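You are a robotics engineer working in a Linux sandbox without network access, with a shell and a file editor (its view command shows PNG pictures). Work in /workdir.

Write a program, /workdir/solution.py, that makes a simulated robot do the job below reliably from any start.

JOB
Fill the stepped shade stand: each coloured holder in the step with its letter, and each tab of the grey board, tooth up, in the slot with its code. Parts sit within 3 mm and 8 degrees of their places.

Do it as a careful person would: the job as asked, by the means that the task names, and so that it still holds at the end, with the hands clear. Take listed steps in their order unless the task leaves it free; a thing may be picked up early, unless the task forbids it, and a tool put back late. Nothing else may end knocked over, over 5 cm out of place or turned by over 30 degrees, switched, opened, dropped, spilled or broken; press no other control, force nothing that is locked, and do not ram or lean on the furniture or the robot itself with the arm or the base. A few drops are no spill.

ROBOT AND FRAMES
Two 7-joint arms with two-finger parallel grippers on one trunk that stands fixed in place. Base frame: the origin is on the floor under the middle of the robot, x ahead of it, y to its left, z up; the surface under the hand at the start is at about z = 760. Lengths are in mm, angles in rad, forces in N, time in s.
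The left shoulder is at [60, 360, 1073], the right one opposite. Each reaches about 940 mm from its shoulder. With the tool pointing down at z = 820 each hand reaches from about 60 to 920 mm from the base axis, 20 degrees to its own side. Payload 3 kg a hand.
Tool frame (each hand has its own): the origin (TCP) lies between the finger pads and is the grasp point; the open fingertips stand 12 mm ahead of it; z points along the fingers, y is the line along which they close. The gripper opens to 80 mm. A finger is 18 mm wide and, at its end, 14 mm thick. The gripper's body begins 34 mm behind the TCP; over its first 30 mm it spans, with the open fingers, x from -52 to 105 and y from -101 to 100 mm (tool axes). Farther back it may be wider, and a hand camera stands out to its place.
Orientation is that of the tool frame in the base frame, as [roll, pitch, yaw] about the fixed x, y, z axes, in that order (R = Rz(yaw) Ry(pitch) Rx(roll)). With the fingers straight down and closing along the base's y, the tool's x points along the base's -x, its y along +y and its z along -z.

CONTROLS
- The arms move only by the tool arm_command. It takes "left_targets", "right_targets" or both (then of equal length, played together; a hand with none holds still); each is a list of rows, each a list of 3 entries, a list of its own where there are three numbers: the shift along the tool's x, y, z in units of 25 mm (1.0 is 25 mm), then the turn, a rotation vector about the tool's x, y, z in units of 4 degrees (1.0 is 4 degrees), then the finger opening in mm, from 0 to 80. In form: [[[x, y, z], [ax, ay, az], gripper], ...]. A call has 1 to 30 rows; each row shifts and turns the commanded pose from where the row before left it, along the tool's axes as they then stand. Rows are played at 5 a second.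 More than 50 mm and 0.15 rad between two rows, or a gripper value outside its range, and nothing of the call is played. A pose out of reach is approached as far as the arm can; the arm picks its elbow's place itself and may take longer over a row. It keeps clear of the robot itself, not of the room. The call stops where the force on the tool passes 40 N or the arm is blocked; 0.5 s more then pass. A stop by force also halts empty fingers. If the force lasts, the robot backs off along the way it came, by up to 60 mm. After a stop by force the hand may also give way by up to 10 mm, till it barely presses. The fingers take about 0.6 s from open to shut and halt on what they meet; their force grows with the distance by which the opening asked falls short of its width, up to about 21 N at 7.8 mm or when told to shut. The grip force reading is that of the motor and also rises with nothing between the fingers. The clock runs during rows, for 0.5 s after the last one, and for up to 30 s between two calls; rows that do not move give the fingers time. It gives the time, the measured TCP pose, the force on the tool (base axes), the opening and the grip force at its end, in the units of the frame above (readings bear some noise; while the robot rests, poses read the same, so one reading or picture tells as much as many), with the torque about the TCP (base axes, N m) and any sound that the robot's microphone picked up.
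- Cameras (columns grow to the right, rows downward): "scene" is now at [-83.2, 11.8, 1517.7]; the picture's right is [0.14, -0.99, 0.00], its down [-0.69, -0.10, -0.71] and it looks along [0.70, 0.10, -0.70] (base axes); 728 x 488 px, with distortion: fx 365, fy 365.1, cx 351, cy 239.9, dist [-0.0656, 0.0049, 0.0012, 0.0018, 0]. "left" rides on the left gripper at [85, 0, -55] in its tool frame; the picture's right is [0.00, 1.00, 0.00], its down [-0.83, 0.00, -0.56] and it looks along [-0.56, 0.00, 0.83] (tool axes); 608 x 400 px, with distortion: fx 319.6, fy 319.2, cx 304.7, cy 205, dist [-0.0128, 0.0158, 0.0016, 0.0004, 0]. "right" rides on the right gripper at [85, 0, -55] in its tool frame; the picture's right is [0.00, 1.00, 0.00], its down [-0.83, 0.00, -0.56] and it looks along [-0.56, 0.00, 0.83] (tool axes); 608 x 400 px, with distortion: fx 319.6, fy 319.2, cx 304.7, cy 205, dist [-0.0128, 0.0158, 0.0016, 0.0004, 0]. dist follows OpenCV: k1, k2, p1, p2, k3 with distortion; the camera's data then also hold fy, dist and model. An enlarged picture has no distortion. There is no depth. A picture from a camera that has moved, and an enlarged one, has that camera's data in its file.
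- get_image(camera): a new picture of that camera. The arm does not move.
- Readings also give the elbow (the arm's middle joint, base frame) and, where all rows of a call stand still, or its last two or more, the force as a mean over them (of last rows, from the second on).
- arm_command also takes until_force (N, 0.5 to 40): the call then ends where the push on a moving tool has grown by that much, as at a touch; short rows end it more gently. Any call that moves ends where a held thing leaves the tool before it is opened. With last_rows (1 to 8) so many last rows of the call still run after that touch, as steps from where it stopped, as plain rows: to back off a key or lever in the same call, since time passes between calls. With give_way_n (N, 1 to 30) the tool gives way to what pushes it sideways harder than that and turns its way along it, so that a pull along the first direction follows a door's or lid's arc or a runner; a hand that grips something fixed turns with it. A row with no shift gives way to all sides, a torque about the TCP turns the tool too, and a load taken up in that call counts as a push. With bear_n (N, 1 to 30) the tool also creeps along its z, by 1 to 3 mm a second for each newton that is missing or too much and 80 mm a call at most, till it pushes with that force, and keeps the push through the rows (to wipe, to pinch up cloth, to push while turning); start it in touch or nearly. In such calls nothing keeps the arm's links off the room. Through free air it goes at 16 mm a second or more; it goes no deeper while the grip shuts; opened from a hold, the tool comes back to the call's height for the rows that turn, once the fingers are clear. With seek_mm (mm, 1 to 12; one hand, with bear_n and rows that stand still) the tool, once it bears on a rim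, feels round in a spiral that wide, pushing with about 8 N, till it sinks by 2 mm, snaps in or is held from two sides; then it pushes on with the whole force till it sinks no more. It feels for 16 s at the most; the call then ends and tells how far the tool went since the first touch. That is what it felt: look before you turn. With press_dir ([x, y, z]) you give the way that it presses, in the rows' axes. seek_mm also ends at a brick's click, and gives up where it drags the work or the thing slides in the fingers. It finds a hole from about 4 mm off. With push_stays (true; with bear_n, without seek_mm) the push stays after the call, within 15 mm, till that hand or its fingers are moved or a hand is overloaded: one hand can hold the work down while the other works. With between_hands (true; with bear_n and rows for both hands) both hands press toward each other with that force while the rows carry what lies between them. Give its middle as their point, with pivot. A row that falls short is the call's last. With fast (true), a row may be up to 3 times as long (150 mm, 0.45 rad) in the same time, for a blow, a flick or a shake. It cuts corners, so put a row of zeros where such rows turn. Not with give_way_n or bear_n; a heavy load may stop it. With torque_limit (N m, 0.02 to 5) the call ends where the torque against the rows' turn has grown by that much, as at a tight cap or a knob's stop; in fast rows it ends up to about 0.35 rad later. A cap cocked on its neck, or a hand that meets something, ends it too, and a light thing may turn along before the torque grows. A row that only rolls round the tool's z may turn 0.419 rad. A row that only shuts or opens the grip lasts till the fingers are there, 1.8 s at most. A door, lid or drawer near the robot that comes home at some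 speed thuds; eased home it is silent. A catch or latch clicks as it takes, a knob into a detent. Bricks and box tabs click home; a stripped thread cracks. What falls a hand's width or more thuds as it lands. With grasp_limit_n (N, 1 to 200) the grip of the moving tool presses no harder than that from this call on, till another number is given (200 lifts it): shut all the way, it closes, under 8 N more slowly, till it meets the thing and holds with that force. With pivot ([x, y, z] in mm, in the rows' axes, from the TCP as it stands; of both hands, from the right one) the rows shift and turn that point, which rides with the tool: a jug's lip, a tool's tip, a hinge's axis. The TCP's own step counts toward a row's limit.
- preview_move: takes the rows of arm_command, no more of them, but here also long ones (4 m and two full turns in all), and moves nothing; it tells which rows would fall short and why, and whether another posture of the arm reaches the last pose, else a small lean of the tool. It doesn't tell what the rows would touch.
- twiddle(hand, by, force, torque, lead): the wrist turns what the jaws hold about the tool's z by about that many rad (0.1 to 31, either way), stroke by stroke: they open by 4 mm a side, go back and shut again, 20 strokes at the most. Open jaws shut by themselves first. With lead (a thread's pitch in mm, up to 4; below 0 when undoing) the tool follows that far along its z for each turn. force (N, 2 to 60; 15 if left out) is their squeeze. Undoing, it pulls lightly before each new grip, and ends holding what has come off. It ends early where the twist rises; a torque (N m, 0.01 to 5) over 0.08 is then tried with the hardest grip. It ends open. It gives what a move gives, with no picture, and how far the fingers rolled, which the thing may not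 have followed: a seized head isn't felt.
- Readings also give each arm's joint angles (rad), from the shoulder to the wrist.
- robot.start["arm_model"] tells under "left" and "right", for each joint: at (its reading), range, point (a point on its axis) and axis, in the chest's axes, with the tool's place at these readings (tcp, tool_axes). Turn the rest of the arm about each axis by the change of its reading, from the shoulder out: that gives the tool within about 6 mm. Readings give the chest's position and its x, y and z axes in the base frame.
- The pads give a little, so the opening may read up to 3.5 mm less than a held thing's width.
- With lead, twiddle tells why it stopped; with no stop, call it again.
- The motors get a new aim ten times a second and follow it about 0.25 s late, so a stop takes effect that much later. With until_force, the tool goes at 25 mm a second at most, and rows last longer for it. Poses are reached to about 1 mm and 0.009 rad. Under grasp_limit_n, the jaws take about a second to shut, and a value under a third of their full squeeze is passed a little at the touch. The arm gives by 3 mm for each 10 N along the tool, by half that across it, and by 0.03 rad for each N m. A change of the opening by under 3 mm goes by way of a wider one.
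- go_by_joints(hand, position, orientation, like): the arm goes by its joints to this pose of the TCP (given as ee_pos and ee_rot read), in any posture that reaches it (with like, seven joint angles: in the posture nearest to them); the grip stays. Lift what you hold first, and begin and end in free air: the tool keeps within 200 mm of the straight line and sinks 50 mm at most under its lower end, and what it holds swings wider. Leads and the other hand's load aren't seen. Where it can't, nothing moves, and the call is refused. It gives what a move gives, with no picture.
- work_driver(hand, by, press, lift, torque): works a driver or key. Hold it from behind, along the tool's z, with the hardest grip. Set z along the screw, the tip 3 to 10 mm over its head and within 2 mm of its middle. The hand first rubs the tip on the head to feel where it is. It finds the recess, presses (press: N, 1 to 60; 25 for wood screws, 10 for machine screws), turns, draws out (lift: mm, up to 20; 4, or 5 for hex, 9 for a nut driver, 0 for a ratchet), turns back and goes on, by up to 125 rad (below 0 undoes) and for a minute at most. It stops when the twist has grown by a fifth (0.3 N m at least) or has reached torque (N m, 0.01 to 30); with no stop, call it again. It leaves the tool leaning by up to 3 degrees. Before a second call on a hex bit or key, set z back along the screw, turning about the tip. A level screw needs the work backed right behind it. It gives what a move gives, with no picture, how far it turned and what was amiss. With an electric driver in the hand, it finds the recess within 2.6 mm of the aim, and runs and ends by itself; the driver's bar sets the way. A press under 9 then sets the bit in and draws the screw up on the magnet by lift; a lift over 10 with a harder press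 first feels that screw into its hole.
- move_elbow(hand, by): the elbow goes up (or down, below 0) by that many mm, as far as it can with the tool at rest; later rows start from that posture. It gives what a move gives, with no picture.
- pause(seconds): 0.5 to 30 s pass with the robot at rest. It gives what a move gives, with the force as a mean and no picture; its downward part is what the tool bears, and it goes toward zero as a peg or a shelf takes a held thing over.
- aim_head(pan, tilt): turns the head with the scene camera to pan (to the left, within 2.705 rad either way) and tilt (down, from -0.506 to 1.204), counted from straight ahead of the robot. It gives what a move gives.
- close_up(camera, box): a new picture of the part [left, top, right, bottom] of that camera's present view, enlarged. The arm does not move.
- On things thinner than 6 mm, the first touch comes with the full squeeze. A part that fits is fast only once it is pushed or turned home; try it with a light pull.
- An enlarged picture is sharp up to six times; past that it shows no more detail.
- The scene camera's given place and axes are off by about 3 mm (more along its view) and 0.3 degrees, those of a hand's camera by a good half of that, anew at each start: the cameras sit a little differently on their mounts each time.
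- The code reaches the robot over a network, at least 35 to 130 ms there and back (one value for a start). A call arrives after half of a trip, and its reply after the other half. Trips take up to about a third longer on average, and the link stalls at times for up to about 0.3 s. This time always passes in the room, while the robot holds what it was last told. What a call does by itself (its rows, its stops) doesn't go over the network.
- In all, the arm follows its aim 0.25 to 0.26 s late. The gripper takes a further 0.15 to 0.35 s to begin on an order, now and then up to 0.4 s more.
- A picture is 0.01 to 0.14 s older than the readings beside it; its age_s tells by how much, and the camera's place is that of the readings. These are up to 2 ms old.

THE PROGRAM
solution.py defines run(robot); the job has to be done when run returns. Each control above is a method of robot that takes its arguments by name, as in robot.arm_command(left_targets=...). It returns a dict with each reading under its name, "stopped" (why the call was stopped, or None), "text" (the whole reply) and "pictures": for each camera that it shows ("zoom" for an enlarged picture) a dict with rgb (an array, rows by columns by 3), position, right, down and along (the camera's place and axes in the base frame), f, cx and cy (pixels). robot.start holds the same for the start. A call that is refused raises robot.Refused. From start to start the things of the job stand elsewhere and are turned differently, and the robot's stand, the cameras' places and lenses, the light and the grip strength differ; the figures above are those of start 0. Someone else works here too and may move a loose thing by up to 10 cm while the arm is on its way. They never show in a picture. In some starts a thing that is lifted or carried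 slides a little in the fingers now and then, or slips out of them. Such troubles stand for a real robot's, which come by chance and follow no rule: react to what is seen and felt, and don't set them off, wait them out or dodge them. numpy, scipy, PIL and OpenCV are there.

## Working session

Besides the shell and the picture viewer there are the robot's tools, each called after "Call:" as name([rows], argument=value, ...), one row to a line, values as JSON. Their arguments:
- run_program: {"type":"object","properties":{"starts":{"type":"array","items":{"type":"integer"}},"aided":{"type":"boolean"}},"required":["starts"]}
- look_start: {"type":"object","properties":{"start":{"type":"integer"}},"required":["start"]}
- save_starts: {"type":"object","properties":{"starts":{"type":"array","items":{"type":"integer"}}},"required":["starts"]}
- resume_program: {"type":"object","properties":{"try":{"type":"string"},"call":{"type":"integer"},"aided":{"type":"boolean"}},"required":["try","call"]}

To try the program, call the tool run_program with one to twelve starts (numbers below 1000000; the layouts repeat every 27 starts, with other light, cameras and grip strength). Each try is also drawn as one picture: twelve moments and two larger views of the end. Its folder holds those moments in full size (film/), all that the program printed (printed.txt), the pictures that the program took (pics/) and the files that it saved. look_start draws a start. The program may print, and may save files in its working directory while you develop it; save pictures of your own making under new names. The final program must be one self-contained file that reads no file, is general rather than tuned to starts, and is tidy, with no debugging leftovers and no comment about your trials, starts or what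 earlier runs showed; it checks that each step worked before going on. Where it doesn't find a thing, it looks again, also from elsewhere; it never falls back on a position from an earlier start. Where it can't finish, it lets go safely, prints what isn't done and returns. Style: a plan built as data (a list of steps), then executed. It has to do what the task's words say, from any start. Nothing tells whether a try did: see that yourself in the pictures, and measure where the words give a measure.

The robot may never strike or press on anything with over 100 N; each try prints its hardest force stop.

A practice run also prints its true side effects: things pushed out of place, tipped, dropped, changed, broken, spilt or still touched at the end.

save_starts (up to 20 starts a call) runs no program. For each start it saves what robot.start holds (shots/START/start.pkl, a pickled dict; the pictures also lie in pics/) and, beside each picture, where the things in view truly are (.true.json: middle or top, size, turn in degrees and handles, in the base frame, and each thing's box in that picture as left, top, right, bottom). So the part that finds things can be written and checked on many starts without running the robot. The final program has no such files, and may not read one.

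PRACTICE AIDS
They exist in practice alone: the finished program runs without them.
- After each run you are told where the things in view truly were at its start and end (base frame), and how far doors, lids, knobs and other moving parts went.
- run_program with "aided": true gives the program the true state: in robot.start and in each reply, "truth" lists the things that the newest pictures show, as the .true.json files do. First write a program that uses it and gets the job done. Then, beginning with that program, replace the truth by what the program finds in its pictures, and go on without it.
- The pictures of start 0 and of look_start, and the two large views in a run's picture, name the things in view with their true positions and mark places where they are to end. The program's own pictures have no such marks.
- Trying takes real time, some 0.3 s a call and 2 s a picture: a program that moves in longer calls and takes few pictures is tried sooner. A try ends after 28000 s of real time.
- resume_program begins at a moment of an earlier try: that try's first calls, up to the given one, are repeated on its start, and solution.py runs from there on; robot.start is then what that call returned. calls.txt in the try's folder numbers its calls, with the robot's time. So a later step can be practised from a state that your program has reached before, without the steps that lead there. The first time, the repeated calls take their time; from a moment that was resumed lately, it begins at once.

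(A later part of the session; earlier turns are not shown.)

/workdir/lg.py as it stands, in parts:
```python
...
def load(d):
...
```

```bash
cd /workdir; sed -n 1,420p src/6_job.py
```

```text
# ---------------------------------------------------------------------------- what is where

OPEN_SPOTS = [(-70, 0), (-52, -135), (-52, 135)]


class Desk:
    """What is known of the desk and the things on it."""

    def __init__(self):
        self.board, self.stand = Thing("the board", BOARD), Thing("the stand", STAND)
        self.holders = {letter: Holder(letter) for letter in LETTERS}
        self.tabs = {code: Tab(code) for code in CODES}
        self.parts = [*self.holders.values(), *self.tabs.values()]
        self.sockets = [Berth(self.board, shift(x, y), SOCKET_DEPTH) for x, y in SOCKETS]
        self.homes = {}
        for (letter, digit), tab in self.tabs.items():
            floor = shift(SLOT_X, SLOT_Y[digit], HOLDER_HEIGHT - SLOT_DEPTH)
            self.homes[tab] = Berth(self.holders[letter], floor, SLOT_DEPTH)
        self.chart = self.grounds = None
        self.scans = []

    def on_board(self, points):
        return place(self.board.frame, points)

    def place_of(self, frame):
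        """The berth for a part that just lies at a frame."""
        return Berth(self.board, inv(self.board.frame) @ frame, 0.0)

    def solids(self, *without):
        return [(thing.frame, thing.shape.boxes) for thing in [self.board, self.stand, *self.parts]
                if thing.frame is not None and thing not in without]

    def terrain(self, without=None, lean=False):
        return Terrain(self.chart, self.grounds[lean], self.board.frame, self.solids(without))

    def draw_map(self):
        """Works out from the scans how high the clutter beside and behind the board stands."""
        points = np.vstack([place(view.frame, cloud) for view, cloud in self.scans])
        ranges = np.concatenate([norm(cloud, axis=1) for _, cloud in self.scans])
        x, y, _ = place(inv(self.board.frame), points).T
        around = (x > -BOARD_HALF[0]) & ((x > BOARD_HALF[0]) | (abs(y) > BOARD_HALF[1]))
        around &= points[:, 2] > DESK_Z + LOWEST
        chart = Chart(self.chart.xy.mean((0, 1)), 399, 621, 3.0)
        maps = clutter_heights(clutter_edges(chart, points[around], ranges[around]))
        self.grounds = [np.float32(DESK_Z + chart.value(heights, self.chart.xy, 0)) for heights in maps]
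        note("map", np.save("heights.npy", maps))

    def at_home(self, part):
        return part.berth is not None and part.berth is self.homes[part]

    def waiting_tabs(self, letters=LETTERS):
        return [tab for code, tab in self.tabs.items() if code[0] in letters and not self.at_home(tab)]

    def free_sockets(self):
        return [socket for socket in self.sockets if all(tab.berth is not socket for tab in self.parts)]

    def note_place(self, part, frame):
        """Notes where a part has been seen, and what it sits in there."""
        part.frame, part.berth = frame, None
        for berth in [self.homes[part]] + (self.free_sockets() if isinstance(part, Tab) else []):
            if berth.carrier.frame is not None and np.less(part.offset_from(berth.frame), part.tolerance).all():
                part.frame, part.berth = berth.frame, berth
        if isinstance(part, Tab) and part.berth:
            part.sighting = None

    def relocate(self, thing, motion):
        """Notes that a thing has moved; the parts that sit in it have gone along."""
        thing.frame = motion @ thing.frame
        for part in self.parts:
            if part.berth and part.berth.carrier is thing:
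                self.relocate(part, motion)

    @contextlib.contextmanager
    def supposing(self, berths):
        """Within the block, the given parts sit in the given berths."""
        truth = {part: (part.frame, part.berth) for part in berths}
        try:
            for part, berth in berths.items():
                part.frame, part.berth = berth.frame, berth
            yield
        finally:
            for part in berths:
                part.frame, part.berth = truth[part]

    def open_spots(self, part, rests):
        """Free places on the front of the board, for the part turned in each of the given ways."""
        terrain, spots = self.terrain(part), []
        for (x, y), yaw, rest in itertools.product(OPEN_SPOTS, range(0, 360, 45), rests):
            turned = turn("z", yaw) @ rest @ shift(*-part.shape.centre)
            frame = shift(x, y, -place(turned, part.shape.corners)[:, 2].min()) @ turned
            points = place(frame, part.shape.skin)
            if terrain.room(self.on_board(points), 6) > -1 and points[:, 0].min() > -BOARD_HALF[0] - 4:
                spots.append(Berth(self.board, frame, 0.0))
        return spots

    def stops_for(self, part):
        """Free places where the part can be put down, to be taken up again in another way."""
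        if isinstance(part, Tab):
            return self.free_sockets()
        return self.open_spots(part, [turn("x", pitch) for pitch in (0, 90, -90)])


# ---------------------------------------------------------------------------- moving and looking

SEARCHES = 3
SEARCH_OFFSETS = [(-50, 0, 185), (30, 95, 165), (30, -95, 165), (-115, 0, 155), (105, 0, 160)]
SEARCH_SPOTS = [(x, y, 14) for x in (-95, 10, 115) for y in spread(270, 108)]


class Lookout(Desk):
    """The robot at the desk: it moves one arm at a time through free air, and looks at things."""

    def __init__(self, robot):
        super().__init__()
        self.robot = robot
        self.arms = [Arm(robot, side) for side in SIDES]
        self.scene_lens = Lens(robot.start["pictures"]["scene"])
        self.scene_camera = camera_frame(robot.start["pictures"]["scene"])
        self.busy_arm = self.held = self.grip = None

    @staticmethod
    def parking_place(arm):
        side = SIDES[arm.side]
        return shift(385, 450 * side, 940) @ turn("z", -45 * side) @ DOWN

    def travel(self, arm, goal, opening=None):
        """Takes an arm through free air to the goal; the other arm makes way first."""
        if self.busy_arm not in (None, arm):
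            self.park()
        self.busy_arm = arm
        arm.raise_elbow()
        opening = arm.width if opening is None else opening
        carried = np.vstack([both_fingers(FINGER_SKIN, width) for width in (arm.width, opening)])
        if self.held:
            carried = np.vstack([carried, place(inv(self.grip.frame), self.held.shape.skin)])
        terrain = self.terrain(self.held)
        routes = [terrain.route(arm.model, [arm.aim, goal], carried)]
        for x, y in [(-60, 60)] if self.held else [(-190, 140), (-60, 60)]:
            if min(cost for _, cost in routes) > 90:
                hub = self.on_board((x, y * SIDES[arm.side], 0))
                hub[2] = max(DESK_Z + 130, min(arm.aim[2, 3], goal[2, 3]))
                turning = [shift(*hub - frame[:3, 3]) @ frame for frame in (arm.aim, goal)]
                routes.append(terrain.route(arm.model, [arm.aim, *turning, goal], carried))
                note("detour", np.array([cost for _, cost in routes]))
        if not self.held:
            arm.opening = opening
        arm.move(min(routes, key=lambda route: route[1] + 2 * len(route[0]))[0], wait=1)
        if self.held:
            self.held.frame = arm.pose @ inv(self.grip.frame)

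    def park(self):
        if self.busy_arm:
            self.travel(self.busy_arm, self.parking_place(self.busy_arm))
            self.busy_arm = None

    def overview(self, points=None):
        """A picture from the head, enlarged around the points if any are given."""
        self.park()
        box = self.scene_lens.box_around(self.scene_camera, points)
        picture = self.robot.close_up(camera="scene", box=box)["pictures"]["zoom"]
        return View(picture, self.scene_lens, camera_frame(picture))

    def desk_overview(self):
        return self.overview(self.on_board(corners_of(block(200, 400, 0, 200, 50))))

    def watch(self, target, offsets, points=None, arms=None, yaw=-45, subject=None):
        """A picture of the target from a hand's camera, taken from about one of the offsets."""
        terrain = self.terrain(subject)
        choices = []
        for arm, offset in itertools.product([self.busy_arm] if self.held else arms or self.arms, offsets):
            offset = self.board.frame[:3, :3] @ offset
            cost, tool = terrain.viewpoint(arm.model, target, offset, yaw * SIDES[arm.side])
            choices.append((cost + 3 * (arm is not self.busy_arm), arm, tool))
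        cost, arm, tool = min(choices, key=lambda choice: choice[0])
        if tool is None:
            raise Trouble("no hand can get to look there")
        note("watch", arm.side, target, cost, tool[:3, 3], heading(tool[:, 1]) - 90, np.degrees(np.arccos(-tool[2, 2])))
        self.travel(arm, tool, opening=80.0)
        return arm.look(points)

    def watch_from(self, arm, look, points=None):
        target, eye = np.multiply(look[:2], (1, SIDES[arm.side], 1))
        return self.watch(self.on_board(target), [eye - target], points, [arm], look[2])

    def side_views(self, view, step, points=None):
        """Two more pictures like the one just taken, each from a step aside; fewer if there is no room."""
        arm, terrain, views = self.busy_arm, self.terrain(), []
        middle = arm.aim
        for axis in view.frame[:3, :2].T:
            tools = np.array([shift(*way * step * axis) @ middle for way in (1, -1)])
            costs = terrain.strain(arm.model, tools, (80, 80), spare=4) - tools[:, 2, 3] / step
            if np.isfinite(costs).any():
                arm.move([tools[costs.argmin()]], wait=1)
                views.append(arm.look(points))
        return views

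    def for_seeing(self, thing, view):
        """The view, told which other things may hide the thing."""
        view = copy.copy(view)
        view.solids = view.solids + self.solids(thing)
        return view

    def check_carrier(self, thing, view, far=False):
        """Brings the board, or the stand with its holders, up to date; tells if the view shows it."""
        shape, view = thing.shape, copy.copy(view)
        seated = [holder for holder in self.holders.values() if thing is self.stand and self.at_home(holder)]
        for holder in seated:
            shape = shape.joined(HOLDER, holder.berth.local[:3, 3])
        view.solids = view.solids + self.solids(thing, *seated)
        fit = find_level(shape, thing.frame, view) if far else refit_level(shape, thing.frame, view, 4.5)
        note("carrier", thing, fit.support, thing.middle(fit.frame) - thing.middle(), heading((inv(thing.frame) @ fit.frame)[:, 0]))
        if fit.support > 0.55:
            self.relocate(thing if thing is self.board else self.stand, fit.frame @ inv(thing.frame))
        return fit.support > 0.55 or (fit.support > 0.42 and thing.offset_from(fit.frame)[0] < 1)

    def search_carriers(self):
        """Finds the board and the stand anew; each look goes a little past them, for a held part."""
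        missing = [self.stand, self.board]
        for past in ((0, 110, 0), (0, -110, 0), (-100, 0, 0), (100, 0, 0)):
            view = self.watch(self.stand.middle() + past, [(-90, 0, 260)], yaw=0)
            missing = [thing for thing in missing if not self.check_carrier(thing, view, far=True)]
            if not missing:
                return
        raise Trouble(f"{missing[0]} is nowhere to be seen")

    def sight(self, part, frame, offsets):
        """The part's fit near a frame, from a close look there."""
        view = self.watch(part.middle(frame), offsets, part.surroundings(frame), subject=part)
        if isinstance(part, Holder) and self.at_home(part):
            self.check_carrier(self.stand, view)
            frame = part.frame
        part.sighting = self.for_seeing(part, view)
        fit = part.refit(frame, part.sighting)
        note("inspect", part, fit.support, part.middle(fit.frame) - part.middle(frame), np.degrees(rotation_of(inv(frame) @ fit.frame)))
        return fit

    def inspect(self, part):
        """Has a close look at a part where it is thought to be, and finds it anew if it is not there."""
        if part.frame is not None:
            fit = self.sight(part, part.frame, part.viewing_offsets())
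            if fit.support > part.least_support:
                return self.note_place(part, fit.frame)
        part.berth, frame = None, None
        if part.vain_searches < SEARCHES:
            frame = self.search_holder(part) if isinstance(part, Holder) else self.search_tab(part)
        if frame is None:
            part.frame = None
            part.vain_searches += 1
            raise Trouble(f"{part} is nowhere to be seen")
        self.note_place(part, frame)

    def search_views(self):
        """Ever new sets of pictures of the desk, first from the head and then from the hands."""
        if all(self.holders[letter].berth is None for letter in LETTERS):
            yield [view for view, _ in self.scans]
        yield [self.desk_overview()]
        for arm in self.arms:
            yield [self.watch_from(arm, look) for look in SURVEY[1:]]

    def resting_guesses(self, view, x, y, yaw):
        """Where a holder may rest that a view shows at (x, y), taken to lie on the desk."""
        guesses = [(x, y, DESK_Z + 3, yaw)]
        for _, z in STEPS:
            ground = self.stand.frame[2, 3] + z + 3
            spot = view.eye + ((x, y, DESK_Z + 18) - view.eye) * (1 - (ground - DESK_Z) / (view.eye[2] - DESK_Z - 18))
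            if norm((spot - self.stand.middle())[:2]) < 85:
                guesses.append((*spot[:2], ground, yaw))
        return guesses

    def glances(self, looks, reach):
        """For each of the (spot, offset) looks that a hand can take, the spot and a picture of it."""
        for spot, offset in looks:
            try:
                view = self.watch(spot, [offset], spot + corners_of(block(reach, reach, 0, 0)))
            except Trouble:
                continue
            yield spot, view

    def search_holder(self, holder):
        """The holder's frame, or None. It is looked for where it was, then wherever its colour shows."""
        chart = Chart(self.on_board((50, 0, 0)), 220, 460, 3.0)
        hints = [] if holder.frame is None else [(1, *holder.middle()[:2], heading(holder.frame[:, 0]))]
        spotted = (guess for views in self.search_views() for guess in guess_holder(holder.code, views, chart))
        for merit, x, y, yaw in itertools.islice(itertools.chain(hints, spotted), 6):
            spot, best = np.array([x, y, DESK_Z + 18]), Fit(None, holder.least_support)
            note("guess", holder, merit, spot)
            for _, view in self.glances(((spot, offset) for offset in SEARCH_OFFSETS[:3]), 80):
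                closer = guess_holder(holder.code, [view], Chart(spot, 130, 130, 3.0))
                if not closer:
                    break
                view = self.for_seeing(holder, view)
                guesses = self.resting_guesses(view, *closer[0][1:]) + [(x, y, DESK_Z + 3, yaw)]
                fit = fit_holder(holder.code, guesses, view)
                note("search", holder, fit.support, holder.middle(fit.frame), np.degrees(rotation_of(fit.frame)))
                if fit.support > best.support:
                    best, holder.sighting = fit, view
                if best.support > 0.75:
                    break
                spot[:2] = closer[0][1:3]
            if best.frame is not None:
                return best.frame
        return None

    def search_tab(self, tab):
        """The tab's frame, or None. It is looked for under where it was lost, then farther and farther off."""
        lost = np.append((self.board.frame if tab.frame is None else tab.frame)[:2, 3], DESK_Z + 20)
        for berth in [self.homes[tab], *self.free_sockets()]:
            if berth.carrier.frame is not None and norm((berth.frame[:3, 3] - lost)[:2]) < 20:
                fit = self.sight(tab, berth.frame, FROM_FRONT_OR_BACK)
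                if fit.support > tab.least_support:
                    return fit.frame
        spots = sorted(self.on_board(SEARCH_SPOTS), key=lambda spot: norm(spot - lost))
        looks = [(lost, offset) for offset in SEARCH_OFFSETS]
        for group in batches(spots, 6):
            looks += [(spot, offset) for offset in SEARCH_OFFSETS[1:3] for spot in group]
        for spot, view in self.glances(looks, 65):
            finder = LabelFinder(tab.code, view, spot)
            guess = finder.guess()
            note("label", tab, guess.support, spot)
            if guess.support > 0.72:
                others = self.side_views(view, 45.0, tab.surroundings(guess.frame, margin=20))
                fit = fit_tab(finder, guess.frame, others)
                note("tab found", len(others), fit.support, tab.middle(fit.frame), fit.frame[2, :3])
                if others and fit.support > tab.least_support:
                    tab.sighting = self.for_seeing(tab, view)
                    return resting_tab(fit.frame, (DESK_Z, self.board.frame[2, 3]))
        return None


# ---------------------------------------------------------------------------- handling

HOVER = 45.0

# Where a part is tried, one after another, relative to where its berth is seen; None is a fresh look.
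NUDGES = [(0, 0), (0, 0), (1.5, 0), (-1.5, 0), (0, 1.8), (0, -1.8), None, (0, 0), (3, 0), (-3, 0), (0, 3.6), (0, -3.6)]

Leg = namedtuple("Leg", "arm grip berth")


class Handler(Lookout):
    """Takes parts up and puts them down."""

    def legs_to(self, part, goal):
        """The cheapest series of legs that takes the part to the berth; empty if there is none."""
        terrain = self.terrain(part)
        frames, _, taking, leaving, dislike, _ = map(np.array, zip(*part.grips))
        dislike = dislike + np.random.default_rng(part.mishaps).random(len(frames)) * min(part.mishaps, 3)
        dislike = 6 + np.concatenate([dislike + 0.5 * (arm is not self.busy_arm) for arm in self.arms])

        def strains(frame, openings):
            return np.concatenate([terrain.strain(arm.model, frame @ frames, openings) for arm in self.arms])

        berths = [goal]
        departures = [strains(part.levelled(), taking) + dislike]
        arrivals = [strains(raised(goal.frame, part.drop), leaving)]
        if np.isinf(departures[0]).all() or np.isinf(arrivals[0]).all():
            return []
        if np.isinf(departures[0] + arrivals[0]).all():
            berths = self.stops_for(part) + berths
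            at_stops = [strains(stop.frame, taking) for stop in berths[:-1]]
            departures, arrivals = departures + [strain + dislike for strain in at_stops], at_stops + arrivals
        costs = np.array(departures)[:, None] + np.array(arrivals)[None]
        chain = cheapest_chain(np.pad(costs.min(2), ((0, 1), (1, 0)), constant_values=np.inf))
        choices = [divmod(costs[a, b - 1].argmin(), len(frames)) for a, b in zip(chain, chain[1:])]
        return [Leg(self.arms[arm], part.grips[grip], berths[b - 1]) for (arm, grip), b in zip(choices, chain[1:])]

    def makeshift_grip(self, part):
        """The arm and grip that best fit the little room round a lying part, if any does."""
        terrain, spine = self.terrain(part, lean=True), part.spine()
        in_spine, random = inv(spine) @ part.levelled(), np.random.default_rng(part.mishaps)
        straight, skin = np.array([1, 0, 1, 0, 1, 0]), part.shape.skin[::5]

        def cost(choices, arm, flip):
            tools, openings = part.makeshift_tools(choices.T, flip)
            swung = spine @ tools @ inv(part.makeshift_tools(choices.T * straight, flip)[0]) @ in_spine
            return (terrain.crowding(arm.model, spine @ tools, openings) + part.dislikes @ abs(choices)
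                    + terrain.bumping(place(part.levelled(), skin), place_all(swung, skin))
                    + TOUCHING * np.maximum(0, np.ceil(openings - 80)))

        def search(arm, end, flip, share_aside=1.0):
            bounds = np.array([sorted((0, end)), np.multiply(part.leeway[1], share_aside), *part.leeway[2:]])
            best = differential_evolution(cost, bounds, (arm, flip), maxiter=24, popsize=16, seed=random,
                                          polish=False, vectorized=True, updating="deferred")
            note("makeshift", part, arm.side, flip, best.fun, best.x)
            return best.fun, best.x, (arm, end, flip)

        def best_of(results, count):
            return sorted(results, key=lambda result: result[0])[:count]

        found = best_of([search(*way) for way in itertools.product(self.arms, part.leeway[0], (-90, 90))], 3)
        if found[0][0] > 10:
            found += [search(*way, share_aside) for _, _, way in found for share_aside in (0.1, 0.4)]
        (least, choice, (arm, _, flip)), = best_of(found, 1)
        if least >= TOUCHING:
            return None, None
        (tool, held), (taking, _) = part.makeshift_tools(choice * [np.ones(6), straight], flip)
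        return arm, Grip(inv(in_spine) @ held, part.breadth(), taking, part.breadth() + 16, least, inv(held) @ tool)

    def makeshift_legs(self, part, goal):
        """Legs that first take a part out of a tight spot and lay it down in the open."""
        arm, grip = self.makeshift_grip(part)
        spots = self.open_spots(part, [inv(part.spine()) @ part.levelled() @ shift(*part.shape.centre)])
        if arm and spots:
            tools = np.array([raised(spot.frame, 3) @ grip.frame for spot in spots])
            strains = self.terrain(part).strain(arm.model, tools, [grip.leaving] * len(spots))
            for k in strains.argsort()[:np.isfinite(strains).sum()]:
                with self.supposing({part: spots[k]}):
                    onward = self.legs_to(part, goal)
                if onward:
                    return [Leg(arm, grip, spots[k])] + onward
        return []

    def make_room(self, part):
        """Moves the nearest tab that can be moved to a socket farther from the part; tells if one was."""
        def distance(place_or_tab):
            return norm((place_or_tab.frame[:3, 3] - part.middle())[:2])

        for tab in sorted((tab for tab in self.waiting_tabs() if tab.berth), key=distance):
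            for socket in sorted(self.free_sockets(), key=distance, reverse=True):
                if distance(tab) < min(130, distance(socket) - 30):
```

```bash
cd /workdir; sed -n 420,820p src/6_job.py
```

```text
                if distance(tab) < min(130, distance(socket) - 30):
                    legs = self.legs_to(tab, socket)
                    if len(legs) == 1:
                        self.carry(tab, legs[0])
                        return True
        return False

    def slides(self, part, goal):
        """Motions along the desk, long ones first, after which a hand could take the part to the goal."""
        terrain, spine = self.terrain(part, lean=True), part.spine()
        skin = place(part.frame, part.shape.skin)
        for distance, end in itertools.product((60, 30), (1, -1)):
            tip = skin[end * place(inv(spine), skin)[:, 1] > part.grippable - 4]
            ways = [shift(*turn("z", heading(end * spine[:, 1]) + veer)[:3, 0] * distance) for veer in (0, -9, 9)]
            slide = min(ways, key=lambda way: terrain.bumping(tip, place(way, tip)))
            if terrain.room(place(slide, tip), 1) > -8:
                with self.supposing({part: self.place_of(slide @ part.frame)}):
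                    helpful = self.legs_to(part, goal) or self.makeshift_legs(part, goal)
                if helpful:
                    yield slide

    def drag_tools(self, part, slide):
        """Ways (cost, arm, tool frame) to set the closed fingertips on a part for the slide."""
        terrain, spine = self.terrain(part, lean=True), part.spine()
        top = place(part.frame, part.shape.corners)[:, 2].max()
        ahead = shift(*spine[:2, 3], top) @ turn("z", heading(spine[:, 1] * (spine[:3, 1] @ slide[:3, 3])))
        for arm, share in itertools.product(self.arms, (0, 0.4, 0.8)):
            for tools in batches(ahead @ shift(share * part.grippable) @ np.array(list(presses())), 54):
                costs = sum(terrain.crowding(arm.model, raised(blend(np.eye(4), slide, done) @ tools, -4), 0 * tools[:, 0, 0])
                            for done in (0, 0.33, 0.67, 1))
                yield costs.min() + share, arm, tools[costs.argmin()]

    def drag_out(self, part, goal):
        """Draws a part out of a tight spot under the closed fingertips; tells if there was a way to."""
        for slide in self.slides(part, goal):
            cost, arm, tool = min(self.drag_tools(part, slide), key=lambda way: way[0])
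            note("drag", part, cost, arm.side, tool[:3, 3], tool[:3, 2], heading(tool[:, 1]), slide[:3, 3])
            if cost < TOUCHING:
                self.travel(arm, raised(tool, HOVER), 0.0)
                if arm.play([raised(tool, -8)], pace=5, until_force=2):
                    arm.play([arm.aim] * 5 + [slide @ arm.aim], pace=4, bear_n=4, press_dir=(-tool[2, :3]).tolist())
                    note("dragged", arm.pose[:3, 3], arm.force)
                    part.frame = slide @ part.frame
                arm.move([raised(arm.aim, HOVER)])
                self.inspect(part)
                return True
        return False

    def holds(self, arm):
        skew = gap(np.eye(4), self.grip.slack)[1]
        return -0.5 - 0.3 * min(self.grip.width, 10) < arm.width - self.grip.width < 1.5 + skew / 3

    def check_hold(self, arm):
        if not self.holds(arm):
            raise Trouble(f"{self.held} is not properly between the fingers")

    def confirm(self, part, view):
        """Whether the view from over a part shows it where it was; its frame is made more exact."""
        if isinstance(part, Tab) and part.berth:
            in_place = self.check_carrier(part.berth.carrier, view)
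            if not in_place:
                self.search_carriers()
            return in_place
        view = self.for_seeing(part, view)
        fit = part.refit(part.frame, view, reach=3)
        note("hover", part, fit.support, part.middle(fit.frame) - part.middle(), np.degrees(rotation_of(inv(part.frame) @ fit.frame)))
        if fit.support < 0.4 or np.greater(part.offset_from(fit.frame), (5, 9)).any():
            return False
        part.frame = fit_shape(part.shape, fit.frame, [view, part.sighting], part.loose_doubt).frame
        note("both", part, part.middle(), np.degrees(rotation_of(part.frame)))
        return True

    @staticmethod
    def reach_down(arm, tool, to_ground):
        """Lowers the open fingers to the tool frame, or on to the ground just under it."""
        near = raised(tool, 2.0 * to_ground)
        arm.move([arm.aim_for(near)], pace=5, until_force=5)
        if gap(arm.pose, near)[0] > 4 or arm.force[2] > 4:
            raise Trouble("something is in the way of the fingers")
        arm.settle(near, within=1.0)
        if to_ground:
            arm.play([raised(arm.aim, -4.5)], pace=0.7, until_force=2)
            note("ground", (arm.pose - tool)[:3, 3], arm.force)

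    def way_up(self, arm):
        """Frames that lift the held part, and draw it out from under anything that overhangs it."""
        terrain, load = self.terrain(self.held, lean=True), place(inv(self.grip.frame), self.held.shape.skin)
        best, fewest = None, np.inf
        for x, y, yaw in sorted(itertools.product(spread(42, 6), repeat=3), key=norm):
            aside = shift(x, y) @ about(arm.aim[:3, 3], turn("z", yaw)) @ arm.aim
            touches = (terrain.over(place(raised(aside, HOVER), load), 4) < 0).sum()
            if touches < 0.7 * fewest:
                way = np.array([raised(blend(arm.aim, aside, share), height)
                                for height, share in ((4, 0), (9, 0), (18, 0.2), (30, 0.7), (HOVER, 1))])
                if best is None or terrain.crowding(arm.model, way[2:], [arm.width] * 3).max() < TOUCHING:
                    best, fewest = way, touches
                    note("way up", x, y, yaw, touches)
            if fewest == 0:
                break
        return best

    def pick(self, arm, part, grip):
        """Takes the part up; tells whether it was still there."""
        over = raised(part.levelled() @ grip.frame @ grip.slack, HOVER)
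        self.travel(arm, over, grip.taking)
        arm.settle(over, within=2.5)
        if not self.confirm(part, arm.look(part.surroundings(margin=15))):
            return False
        tool = part.levelled() @ grip.frame @ grip.slack
        self.reach_down(arm, tool, to_ground=isinstance(part, Tab) and part.lies())
        arm.set_fingers(0.0)
        x, _, z = place(inv(tool), arm.pose[:3, 3])
        self.held, self.grip, part.berth = part, grip._replace(frame=grip.frame @ shift(x, 0, z)), None
        note("gripped", part, arm.width, x, z, arm.force)
        self.check_hold(arm)
        arm.move(self.way_up(arm))
        self.check_hold(arm)
        return True

    def line_up(self, arm, berth):
        """Goes over the berth and sees how the part sits in the fingers; tells if the berth is there."""
        part = self.held
        self.travel(arm, raised(berth.frame @ self.grip.frame, berth.depth + 12 if berth.depth else 22))
        self.check_hold(arm)
        view = arm.look(np.vstack([part.surroundings(), part.surroundings(raised(part.frame, -30))]))
        fit = part.refit_held(self.grip, self.for_seeing(part, view))
        note("held", part, arm.width, fit.support, part.middle(fit.frame) - part.middle(), np.degrees(rotation_of(inv(part.frame) @ fit.frame)))
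        if fit.support > 0.5:
            part.frame = fit.frame
            self.grip = self.grip._replace(frame=inv(fit.frame) @ arm.pose)
        return not berth.depth or self.check_carrier(berth.carrier, view)

    def enter(self, arm, berth, nudge):
        """Lowers the part into the berth; tells if it went in, and lifts it off the rim if not."""
        part = self.held
        goal = berth.frame @ shift(*nudge) @ self.grip.frame
        fingers = place(goal, both_fingers(FINGER_SKIN, self.grip.leaving))
        drop = max(part.drop if berth.depth else 1.0, 2.0 - self.terrain(part).room(fingers, 1))
        above = max(berth.depth, drop) + (4.5 if berth.depth else 16)
        arm.settle(raised(goal, above), inv(self.grip.frame)[:3, 3])
        note("settled", drop, (arm.pose @ inv(self.grip.frame) - raised(berth.frame, above))[:3, 3])
        stopped = arm.play([raised(arm.aim, drop - (arm.pose - goal)[2, 3])], pace=2.5, until_force=4)
        note("entered", bool(stopped), (arm.pose @ inv(self.grip.frame) - berth.frame)[:3, 3], arm.force, arm.width)
        self.check_hold(arm)
        if stopped and berth.depth and (arm.pose - goal)[2, 3] > max(drop + 1, berth.depth - part.safe_entry):
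            arm.move([raised(arm.aim, 8)])
            return False
        return True

    def put(self, arm, berth):
        part = self.held
        for nudge in NUDGES:
            if nudge is None or not self.line_up(arm, berth):
                self.search_carriers()
            elif self.enter(arm, berth, nudge):
                self.let_go(arm)
                part.frame, part.berth = berth.frame, berth
                return
        raise Trouble(f"{part} does not go in")

    def let_go(self, arm):
        part, self.held = self.held, None
        part.frame = arm.pose @ inv(self.grip.frame)
        arm.set_fingers(max(self.grip.leaving, arm.width + 5))
        arm.move([raised(arm.aim, height) for height in (5, 12, 25, HOVER)])

    def carry(self, part, leg):
        """Takes the part along one leg; if that fails, it is put back where it came from."""
        origin = part.berth or self.place_of(part.frame)
        note("leg", part, leg.arm.side, leg.grip.frame[:3, 3], leg.grip.frame[:3, 2], leg.grip.width, leg.berth.local[:3, 3])
        try:
            if self.pick(leg.arm, part, leg.grip):
                self.put(leg.arm, leg.berth)
        except Trouble as trouble:
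            print(f"{part}: {trouble}")
            note("TROUBLE", part, trouble)
            part.mishaps += 1
            self.back_out(leg.arm, origin)
        self.inspect(part)

    def back_out(self, arm, origin):
        """Frees the hand after something went wrong."""
        if self.held and self.holds(arm):
            with contextlib.suppress(Trouble):
                return self.put(arm, origin)
        if self.held:
            if arm.width > 1.5:
                arm.play([raised(arm.aim, DESK_Z + FINGER_TIP - arm.pose[2, 3])], pace=5, until_force=3)
            self.let_go(arm)
        else:
            arm.move([raised(arm.aim, HOVER)])

    def bring(self, part, berth):
        """Takes a part to a berth, in as many legs as that needs, and sees that it is there."""
        if part.frame is None:
            self.inspect(part)
        for _ in range(10):
            if part.berth is berth:
                return
            loose = part.berth is None and part.lies()
            legs = self.legs_to(part, berth) or loose and self.makeshift_legs(part, berth)
            if legs:
                self.carry(part, legs[0])
            elif not (loose and (self.drag_out(part, berth) or self.make_room(part))):
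                part.mishaps += 1
                raise Trouble(f"no hand has room to take {part} to its place")
        if part.berth is not berth:
            raise Trouble(f"{part} does not stay in its place")


# ---------------------------------------------------------------------------- the job

UNMAPPED_HEIGHT = 240.0
HEAD_PANS, HEAD_TILT = (-0.25, 0.25), 0.8

# Looks in the board's frame, for the left arm and mirrored for the right: (target, eye, tool yaw).
SURVEY = [((0, 380, 60), (-230, 520, 330), -30), ((50, 250, 70), (-230, 250, 330), 0),
          ((80, 270, 80), (-40, 110, 340), 40), ((120, 270, 60), (120, 110, 340), 60),
          ((160, 90, 40), (130, 270, 340), -80)]
CALIBRATION = [((32, 0, 22), (150, 30, 230), -165), ((32, 0, 22), (32, 10, 260), -100),
               ((32, 0, 22), (10, 120, 230), -80), ((32, 0, 22), (-90, 0, 230), 0)]


class Job(Handler):
    """The steps that get the job done."""

    def clear_view(self):
        """Takes both arms to the side, keeping their height until they are off the desk."""
        for arm in self.arms:
            goal = self.parking_place(arm)
            arm.move([raised(goal, max(0.0, arm.pose[2, 3] - goal[2, 3])), goal])

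    def board_sightings(self):
        """Fits of the board with their views; the head turns to look again as long as more are wanted."""
        for pan in (None, *HEAD_PANS):
            if pan is not None:
                self.robot.aim_head(pan=pan, tilt=HEAD_TILT)
                self.scene_camera = camera_frame(self.robot.get_image(camera="scene")["pictures"]["scene"])
            for guess in guess_board(self.overview()):
                view = self.overview(place(guess, 1.3 * BOARD_WITH_STAND.corners))
                yield fit_board(guess, view), view

    def find_board(self):
        best = Fit(None, 0.5)
        for count, (fit, view) in enumerate(self.board_sightings(), 1):
            note("board seen", fit.support, fit.frame[:3, 3])
            if fit.support > best.support:
                best, self.scene_lens.white = fit, board_white([view], fit.frame)
            if best.support > 0.68 or (best.frame is not None and count % BOARD_GUESSES == 0):
                break
        else:
            raise Trouble("the stand is not in view")
        self.board.frame = self.stand.frame = best.frame
        self.chart = Chart(self.on_board((60, 0, 0)), 400, 620, 1.0)
        over_desk = place(inv(best.frame), self.chart.at(DESK_Z))[..., 0] > -BOARD_HALF[0] - 30
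        self.grounds = [np.float32(DESK_Z + over_desk * UNMAPPED_HEIGHT)]

    def map_desk(self):
        for arm, look in itertools.product(self.arms, SURVEY):
            view = self.watch_from(arm, look)
            others = self.side_views(view, BASELINE)
            if len(others) == 2:
                self.scans.append((view, surface_points(view, others)))
        if len(self.scans) < 2 * len(SURVEY) - 1:
            raise Trouble("the desk has not been seen well enough")
        from_afar = self.board.frame
        fit = max((refit_board(from_afar, view) for view, _ in self.scans[2::5]), key=lambda fit: fit.support)
        note("near", fit.support, (fit.frame - from_afar)[:3, 3])
        if fit.support > 0.5:
            self.board.frame = self.stand.frame = fit.frame
            self.scene_lens.seat = inv(self.scene_camera) @ fit.frame @ inv(from_afar) @ self.scene_camera
        self.draw_map()

    def calibrate_cameras(self):
        stand = self.on_board(corners_of(block(62, 120, 20, 20, 32)))
        views = [self.watch_from(arm, look, stand) for arm in self.arms[::-1] for look in CALIBRATION]
        board = self.board.frame = self.stand.frame = calibrate(self.board.frame, views)
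        for arm in self.arms:
            arm.lens.white = board_white([view for view in views if view.lens is arm.lens], board)
        letters = step_letters(views, board)
        for letter, (x, z) in zip(letters, STEPS):
            self.homes[self.holders[letter]] = Berth(self.stand, shift(x, 0, z), POCKET_DEPTH)
        note("board", board[:3, 3], heading(board[:, 0]), letters)
        self.draw_map()

    def read_tabs(self):
        frames, matches = np.array([socket.frame for socket in self.sockets]), []
        for group in np.split(frames, 2):
            points = place_all(group, corners_of(block(8, 10, 0, TAB_LENGTH))).reshape(-1, 3)
            view = self.watch(points.mean(0), [(-150, 0, 160), (150, 0, 160)], points)
            matches += [code_matches(frame, view) for frame in group]
        matches = np.array(matches)
        sockets, codes = linear_sum_assignment(-matches)
        note("codes", [CODES[k] for k in codes], matches[sockets, codes], (matches.argmax(1) == codes).all())
        if matches[sockets, codes].min() < 0.4:
            raise Trouble("the codes of the tabs are not clear")
        for socket, code in zip(self.sockets, codes):
            self.note_place(self.tabs[CODES[code]], socket.frame)

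    def find_holder(self, letter):
        self.inspect(self.holders[letter])

    def seat_holder(self, letter):
        self.bring(self.holders[letter], self.homes[self.holders[letter]])

    def urgency(self, tab):
        """Tabs that are held by their edges go first, while there is room beside them."""
        legs = [] if tab.frame is None else self.legs_to(tab, self.homes[tab])
        if not legs:
            return (-tab.mishaps - 1,)
        first, last = legs[0], legs[-1]
        return -tab.mishaps, last.grip.width, first.grip.width, -len(legs), first.arm is self.busy_arm

    def insert_tab(self, letter):
        """Puts one more tab into the holder."""
        if self.at_home(self.holders[letter]) and self.waiting_tabs(letter):
            tab = max(self.waiting_tabs(letter), key=self.urgency)
            self.bring(tab, self.homes[tab])

    def has_way_home(self, tab, socket):
        """Whether the tab can be fetched from the socket once the rows before its own are full."""
        earlier = {other: self.homes[other] for other in self.waiting_tabs(LETTERS[:LETTERS.index(tab.code[0])])
                   if self.at_home(self.holders[other.code[0]])}
        with self.supposing({**earlier, tab: socket}):
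            return bool(self.legs_to(tab, self.homes[tab]))

    def free_tabs(self):
        """Moves each tab that full rows would box in to a socket that stays within reach."""
        for tab in self.waiting_tabs():
            if tab.berth and self.at_home(self.holders[tab.code[0]]) and not self.has_way_home(tab, tab.berth):
                for socket in sorted(self.free_sockets(), key=lambda socket: socket.local[0, 3]):
                    if len(self.legs_to(tab, socket)) == 1 and self.has_way_home(tab, socket):
                        self.bring(tab, socket)
                        break

    def check_work(self):
        """Looks over the filled stand, and more closely at each part that is in doubt."""
        view = self.watch(self.stand.middle() + (0, 0, 40), [(-130, 0, 160)],
                          place(self.stand.frame, corners_of(block(50, 60, 10, 100, 32))))
        if not self.check_carrier(self.stand, view):
            self.search_carriers()
        for tab in filter(self.at_home, self.tabs.values()):
            fit = tab.refit(tab.frame, self.for_seeing(tab, view))
            note("check", tab, fit.support, np.array(tab.offset_from(fit.frame)))
            if fit.support < tab.least_support or np.greater(tab.offset_from(fit.frame), tab.tolerance).any():
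                self.inspect(self.holders[tab.code[0]])
                self.inspect(tab)


Step = namedtuple("Step", "title action arguments needed")

SEATING = [Step(f"seat holder {letter}", Job.seat_holder, (letter,), False) for letter in LETTERS]
FILLING = {letter: [Step(f"put a tab into holder {letter}", Job.insert_tab, (letter,), False)] * len(SLOT_Y)
           for letter in LETTERS}

# The rows are filled from the front, since a full row keeps the hand from the one before it.
# A step that is already done costs nothing, so the repeats only catch up on what is missing.
PLAN = [
    Step("clear the view", Job.clear_view, (), True),
    Step("find the stand", Job.find_board, (), True),
    Step("map the desk", Job.map_desk, (), True),
    Step("calibrate the hand cameras", Job.calibrate_cameras, (), True),
    Step("read the tabs", Job.read_tabs, (), True),
    *[Step(f"find holder {letter}", Job.find_holder, (letter,), False) for letter in LETTERS],
    *SEATING,
    *FILLING["A"],
    *SEATING,
    Step("free the tabs that would be boxed in", Job.free_tabs, (), False),
    *FILLING["B"],
    *FILLING["C"],
    Step("check the work", Job.check_work, (), False),
    *SEATING,
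    *FILLING["A"], *FILLING["B"], *FILLING["C"],
    Step("clear the hands", Job.park, (), False),
]
ATTEMPTS = 3


def attempt(job, step):
    for _ in range(ATTEMPTS):
        try:
            step.action(job, *step.arguments)
            return True
        except (Trouble, job.robot.Refused) as trouble:
            print(f"{step.title}: {trouble}")
            note("TROUBLE", step.title, trouble)
    return False


def run(robot):
    job = Job(robot)
    for step in PLAN:
        note("STEP", step.title)
        if not attempt(job, step) and step.needed:
            break
    undone = [part.name for part in job.parts if not job.at_home(part)]
    print("Not in place: " + ", ".join(undone) if undone else "All holders and tabs are in their places.")
```

```bash
cd /workdir; grep -n "^\[\(30[0-9]\|31[0-9]\|32[0-9]\)\]" runs/023_start291/notes.txt | cut -c1-220 | head -50; sed -n 308,322p runs/023_start291/calls.txt | cut -c1-250; cat lg.py stops.py t74.py
```

```text
308 628.6 s arm_command
309 630.0 s arm_command
310 634.6 s arm_command
311 634.6 s close_up
312 640.2 s arm_command
313 640.4 s close_up
314 643.3 s arm_command
315 644.5 s arm_command
316 646.1 s arm_command
317 648.6 s arm_command
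318 648.7 s close_up
319 650.0 s arm_command
320 651.0 s arm_command
321 653.0 s arm_command
322 654.0 s arm_command
import pickle,cv2,numpy as np,glob,sys
def load(d):
    out=[]
    f=open(d+'/log.pkl','rb')
    while True:
        try: n,kw,r=pickle.load(f)
        except (EOFError,pickle.UnpicklingError): break
        if r.get('pictures'):
            r['pictures']={k:dict(p,rgb=cv2.imdecode(p['rgb'],1)) for k,p in r['pictures'].items()}
        out.append((n,kw,r))
    return out
def montage(path,ims,cols,scale=1,labels=None):
    W,H=int(608*scale),int(400*scale)
    t=[]
    for i,im in enumerate(ims):
        im=np.ascontiguousarray(np.clip(im,0,255).astype(np.uint8))
        if im.ndim==2: im=np.dstack([im]*3)
        k=min(W/im.shape[1],H/im.shape[0]);im=cv2.resize(im,None,fx=k,fy=k,interpolation=cv2.INTER_AREA)
        c=np.zeros((H,W,3),np.uint8);c[:im.shape[0],:im.shape[1]]=im[:H,:W]
        cv2.putText(c,str(labels[i] if labels else i),(3,14),0,.5,(255,255,0),1);t.append(c)
    while len(t)%cols: t.append(t[0]*0)
    cv2.imwrite(path,np.vstack([np.hstack(t[i:i+cols]) for i in range(0,len(t),cols)])[:,:,::-1])
if __name__=='__main__':
    # lg.py rundir cols scale [call numbers or a:b]
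    L=load(sys.argv[1]);sel=[]
    for a in sys.argv[4:]:
        sel+=list(range(*map(int,a.split(':')))) if ':' in a else [int(a)]
    idx=[i for i,(n,kw,r) in enumerate(L) if n in('close_up','get_image') and (not sel or i in sel)]
    montage('v/a.png',[list(L[i][2]['pictures'].values())[0]['rgb'] for i in idx],int(sys.argv[2]),float(sys.argv[3]),idx)
import lg,sys,pickle,numpy as np
for d in sys.argv[1:]:
    f=open(d+'/log.pkl','rb');i=0
    while True:
        try: n,kw,r=pickle.load(f)
        except EOFError: break
        if r.get('refused'): print(d,i,n,'REFUSED',r['refused'][:150])
        if r.get('stopped') and not('until_force' in kw and 'grown' in r['stopped']): print(d[5:],i,n,{k:(len(v) if isinstance(v,list) else v) for k,v in kw.items()},r['stopped'][:200])
        F=max([np.linalg.norm(r.get(s+'_force',0)) for s in('left','right')])
        if F>9: print(d[5:],i,'force',round(F,1),{k:(len(v) if isinstance(v,list) else v) for k,v in kw.items()})
        i+=1
exec(open('off.py').read())
import re
# misses between the integrated rows and the measured end pose, call by call
def pose(r,s):
    P=shift(*r[s+'_ee_pos']);P[:3,:3]=Rotation.from_euler('xyz',r[s+'_ee_rot']).as_matrix();return P
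L=lg.load(sys.argv[1]);last=L[0][2]
for i,(n,kw,r) in enumerate(L):
    if n=='arm_command' and any(int(a.split(':')[0])<=i<int(a.split(':')[1]) for a in sys.argv[2:]):
        s='left' if 'left_targets' in kw else 'right';P=pose(last,s);P0=P
        for row in kw[s+'_targets']: P=P@shift(*np.array(row[0])*25)@spin(np.radians(np.array(row[1])*4))
        print(i,s,len(kw[s+'_targets']),'dt',round(r['t']-last['t'],1),'moved',(P-P0)[:3,3],'miss',(pose(r,s)-P)[:3,3],np.degrees(rotation_of(inv(P)@pose(r,s))),np.array(r[s+'_joint angles']),re.sub(r'(left|right)_[a-z_ ]+: (\[.*?\]|\S+)|\n','',r['text'])[10:170] if 0 else '')
    if 'left_ee_pos' in r: last=r
```

```bash
cd /workdir; head -c 600 runs/023_start291/notes.txt; echo; grep -n "^ *\(30[0-9]\|31[0-9]\|32[0-9]\)\b" runs/023_start291/notes.txt | cut -c1-220 | head -40; python3 - <<'E'
import lg,numpy as np
L=lg.load('runs/023_start291')
for i in range(305,324):
    n,kw,r=L[i]
    print(i,n,{k:(len(v) if isinstance(v,list) else v) for k,v in kw.items()}, r.get('left_ee_pos'),r.get('left_force'),r.get('left_gripper_width'),r.get('stopped'))
print(L[315][2]['text'][:1200]); print(L[315][1])
E
```

```text
[0 t0.0] STEP clear the view
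[2 t5.9] STEP find the stand
[4 t5.9] board seen 0.87 [680.31, 64.87, 766.0]
[4 t5.9] STEP map the desk
[4 t5.9] watch left [677.21, 444.86, 826.0] 9.1 [525.9, 533.76, 1057.83] -32.21 10.83
[11 t16.5] watch left [728.27, 315.27, 836.0] 6.1 [543.45, 313.46, 1061.47] 0.16 12.97
[18 t28.1] watch left [758.11, 335.51, 846.0] 6.07 [699.78, 238.0, 1055.22] 40.73 9.99
[24 t39.0] watch left [798.11, 335.84, 826.0] 6.35 [799.75, 256.36, 1044.62] 89.21 4.48
[30 t50.4] watch left [839.57, 156.17, 806.0] 6.09 [817.18, 254.38, 1046.67] -86.45 4.93
[36 t65.9] watch right [683.41
305 close_up {'camera': 'left', 'box': 4} None None None None
306 arm_command {'left_targets': 2} [766.0, 72.5, 864.3] [-0.7, -0.4, -0.3] 2.3 None
307 arm_command {'left_targets': 7, 'until_force': 4} [766.3, 72.9, 847.4] [0.0, -0.6, 0.2] 2.3 None
308 arm_command {'left_targets': 1} [766.3, 72.9, 847.4] [-0.2, 0.1, -1.0] 17.1 None
309 arm_command {'left_targets': 4} [765.7, 72.8, 892.7] [-0.6, 0.5, -1.1] 17.1 None
310 arm_command {'left_targets': 14} [746.2, 61.6, 917.2] [0.2, -0.3, 0.9] 79.5 None
311 close_up {'camera': 'left', 'box': 4} None None None None
312 arm_command {'left_targets': 14} [697.3, 167.2, 849.1] [0.0, 0.2, -0.1] 25.6 None
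313 close_up {'camera': 'left', 'box': 4} None None None None
314 arm_command {'left_targets': 10, 'until_force': 5} [698.5, 168.0, 802.7] [0.8, -0.6, 0.3] 25.6 None
315 arm_command {'left_targets': 1} [698.5, 168.2, 803.2] [-1.5, 0.4, 1.9] 3.5 stopped in row 1 (left hand): the force on the tool passed its limit at 40 N (the readings are from after the stop); the commanded pose is now the measured one
316 arm_command {'left_targets': 5} [697.9, 167.5, 847.8] [0.8, 0.5, -0.6] 2.6 None
317 arm_command {'left_targets': 9} [766.7, 48.4, 870.9] [0.3, 0.3, 0.1] 2.1 None
318 close_up {'camera': 'left', 'box': 4} None None None None
319 arm_command {'left_targets': 2} [765.5, 47.2, 864.1] [0.0, 1.0, -1.2] 2.1 None
320 arm_command {'left_targets': 2} [766.2, 47.0, 863.3] [0.4, 0.9, -0.2] 2.1 None
321 arm_command {'left_targets': 7, 'until_force': 4} [766.7, 47.7, 847.2] [-2.8, 0.4, 0.8] 2.1 None
322 arm_command {'left_targets': 1} [766.7, 47.6, 847.1] [-0.4, 0.1, 0.0] 17.2 None
323 arm_command {'left_targets': 4} [766.6, 46.6, 892.6] [0.6, 0.9, -0.4] 17.2 None
t: 644.5
left_ee_pos: [698.5, 168.2, 803.2]
left_ee_rot: [-3.141, 0.131, 1.569]
left_force: [-1.5, 0.4, 1.9]
left_mean force: [-0.7, 0.5, 1.43]
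left_moment: [0.02, 0.02, 0.0]
left_gripper_width: 3.5
left_grip_force: 0.9
left_joint angles: [0.052, 0.733, 0.239, 1.759, -0.052, 0.634, -1.302]
left_elbow: [332.2, 326.2, 1254.2]
right_ee_pos: [387.2, -450.1, 938.9]
right_ee_rot: [3.136, -0.002, -2.354]
right_force: [0.0, 0.3, -0.5]
right_mean force: [-0.11, 0.04, 0.32]
right_moment: [0.03, 0.01, -0.01]
right_gripper_width: 79.9
right_grip_force: 0.1
right_joint angles: [-0.208, -0.414, -0.07, 2.882, -0.044, 0.679, -1.026]
right_elbow: [6.1, -356.0, 1395.6]
left joints allow a turn about the tool's z of: [2.793, -3.84]
chest position: [-0.0, -0.0, 1072.9]
chest axes: [[1.0, 0.0, 0.0], [0.0, 1.0, 0.0], [0.0, 0.0, 1.0]]
head pan, tilt: [0.113, 0.806]
stops so far: 1, the hardest at 40 N
stopped in row 1 (left hand): the force on the tool passed its limit at 40 N (the readings are from after the stop); the commanded pose is now the measured one
{'left_targets': [[[0.0, 0.0, 0.0], [-4.282458609304269e-18, -3.340781436661314e-17, 1.8509366173855497e-18], 0.0]]}
```

```bash
cd /workdir; grep -E "^\[(30[5-9]|31[0-9]|32[0-9]) " runs/023_start291/notes.txt | cut -c1-220 | head -40; python3 lg.py runs/023_start291 2 1 313 318
```

```text
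[305 t623.9] held tab C2 2.3 0.97 [-0.09, 0.1, 0.07] [0.25, -0.42, -0.04]
[305 t623.9] carrier holder C 0.94 [-0.14, 0.05, 0.01] -0.01
[306 t625.4] settled 2.5 [0.06, 0.22, 0.11]
[307 t627.4] entered False [0.36, 0.62, 1.71] [0.0, -0.6, 0.2] 2.3
[309 t630.0] watch left [766.05, 72.29, 836.9] 0.46 [746.15, 62.15, 917.07] -11.38 11.64
[311 t634.6] inspect tab C2 0.91 [0.02, 0.33, 0.4] [0.22, 0.33, 0.17]
[311 t634.6] STEP put a tab into holder C
[311 t634.6] leg tab C3 left [0.0, 0.0, 36.88] [0.0, -0.13, -0.99] 3.0 [6.1, -12.5, 10.0]
[313 t640.2] carrier the board 0.84 [0.28, 0.38, 0.04] -0.0
[315 t644.5] gripped tab C3 3.5 0.22 0.15 [-1.5, 0.4, 1.9]
[315 t644.5] way up 0 0 0 0
[318 t648.6] held tab C3 2.1 0.98 [0.09, 0.1, 0.19] [0.19, -0.03, 0.18]
[318 t648.6] carrier holder C 0.89 [0.16, -0.29, 0.02] -0.01
[320 t651.0] settled 2.5 [0.08, -0.23, -0.15]
[321 t653.0] entered False [0.58, 0.47, 2.25] [-2.8, 0.4, 0.8] 2.1
[323 t655.4] watch left [766.33, 47.0, 836.94] 0.46 [746.43, 36.86, 917.12] -11.38 11.64
[325 t659.8] inspect tab C3 0.91 [-0.2, 0.11, 0.14] [0.07, 0.5, 0.43]
[325 t659.8] STEP put a tab into holder C
[325 t659.8] leg tab C4 left [0.0, 0.0, 37.5] [0.0, -0.0, -1.0] 3.0 [6.1, -37.5, 10.0]
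[327 t664.3] carrier the board 0.83 [-0.22, -0.42, 0.01] 0.0
```

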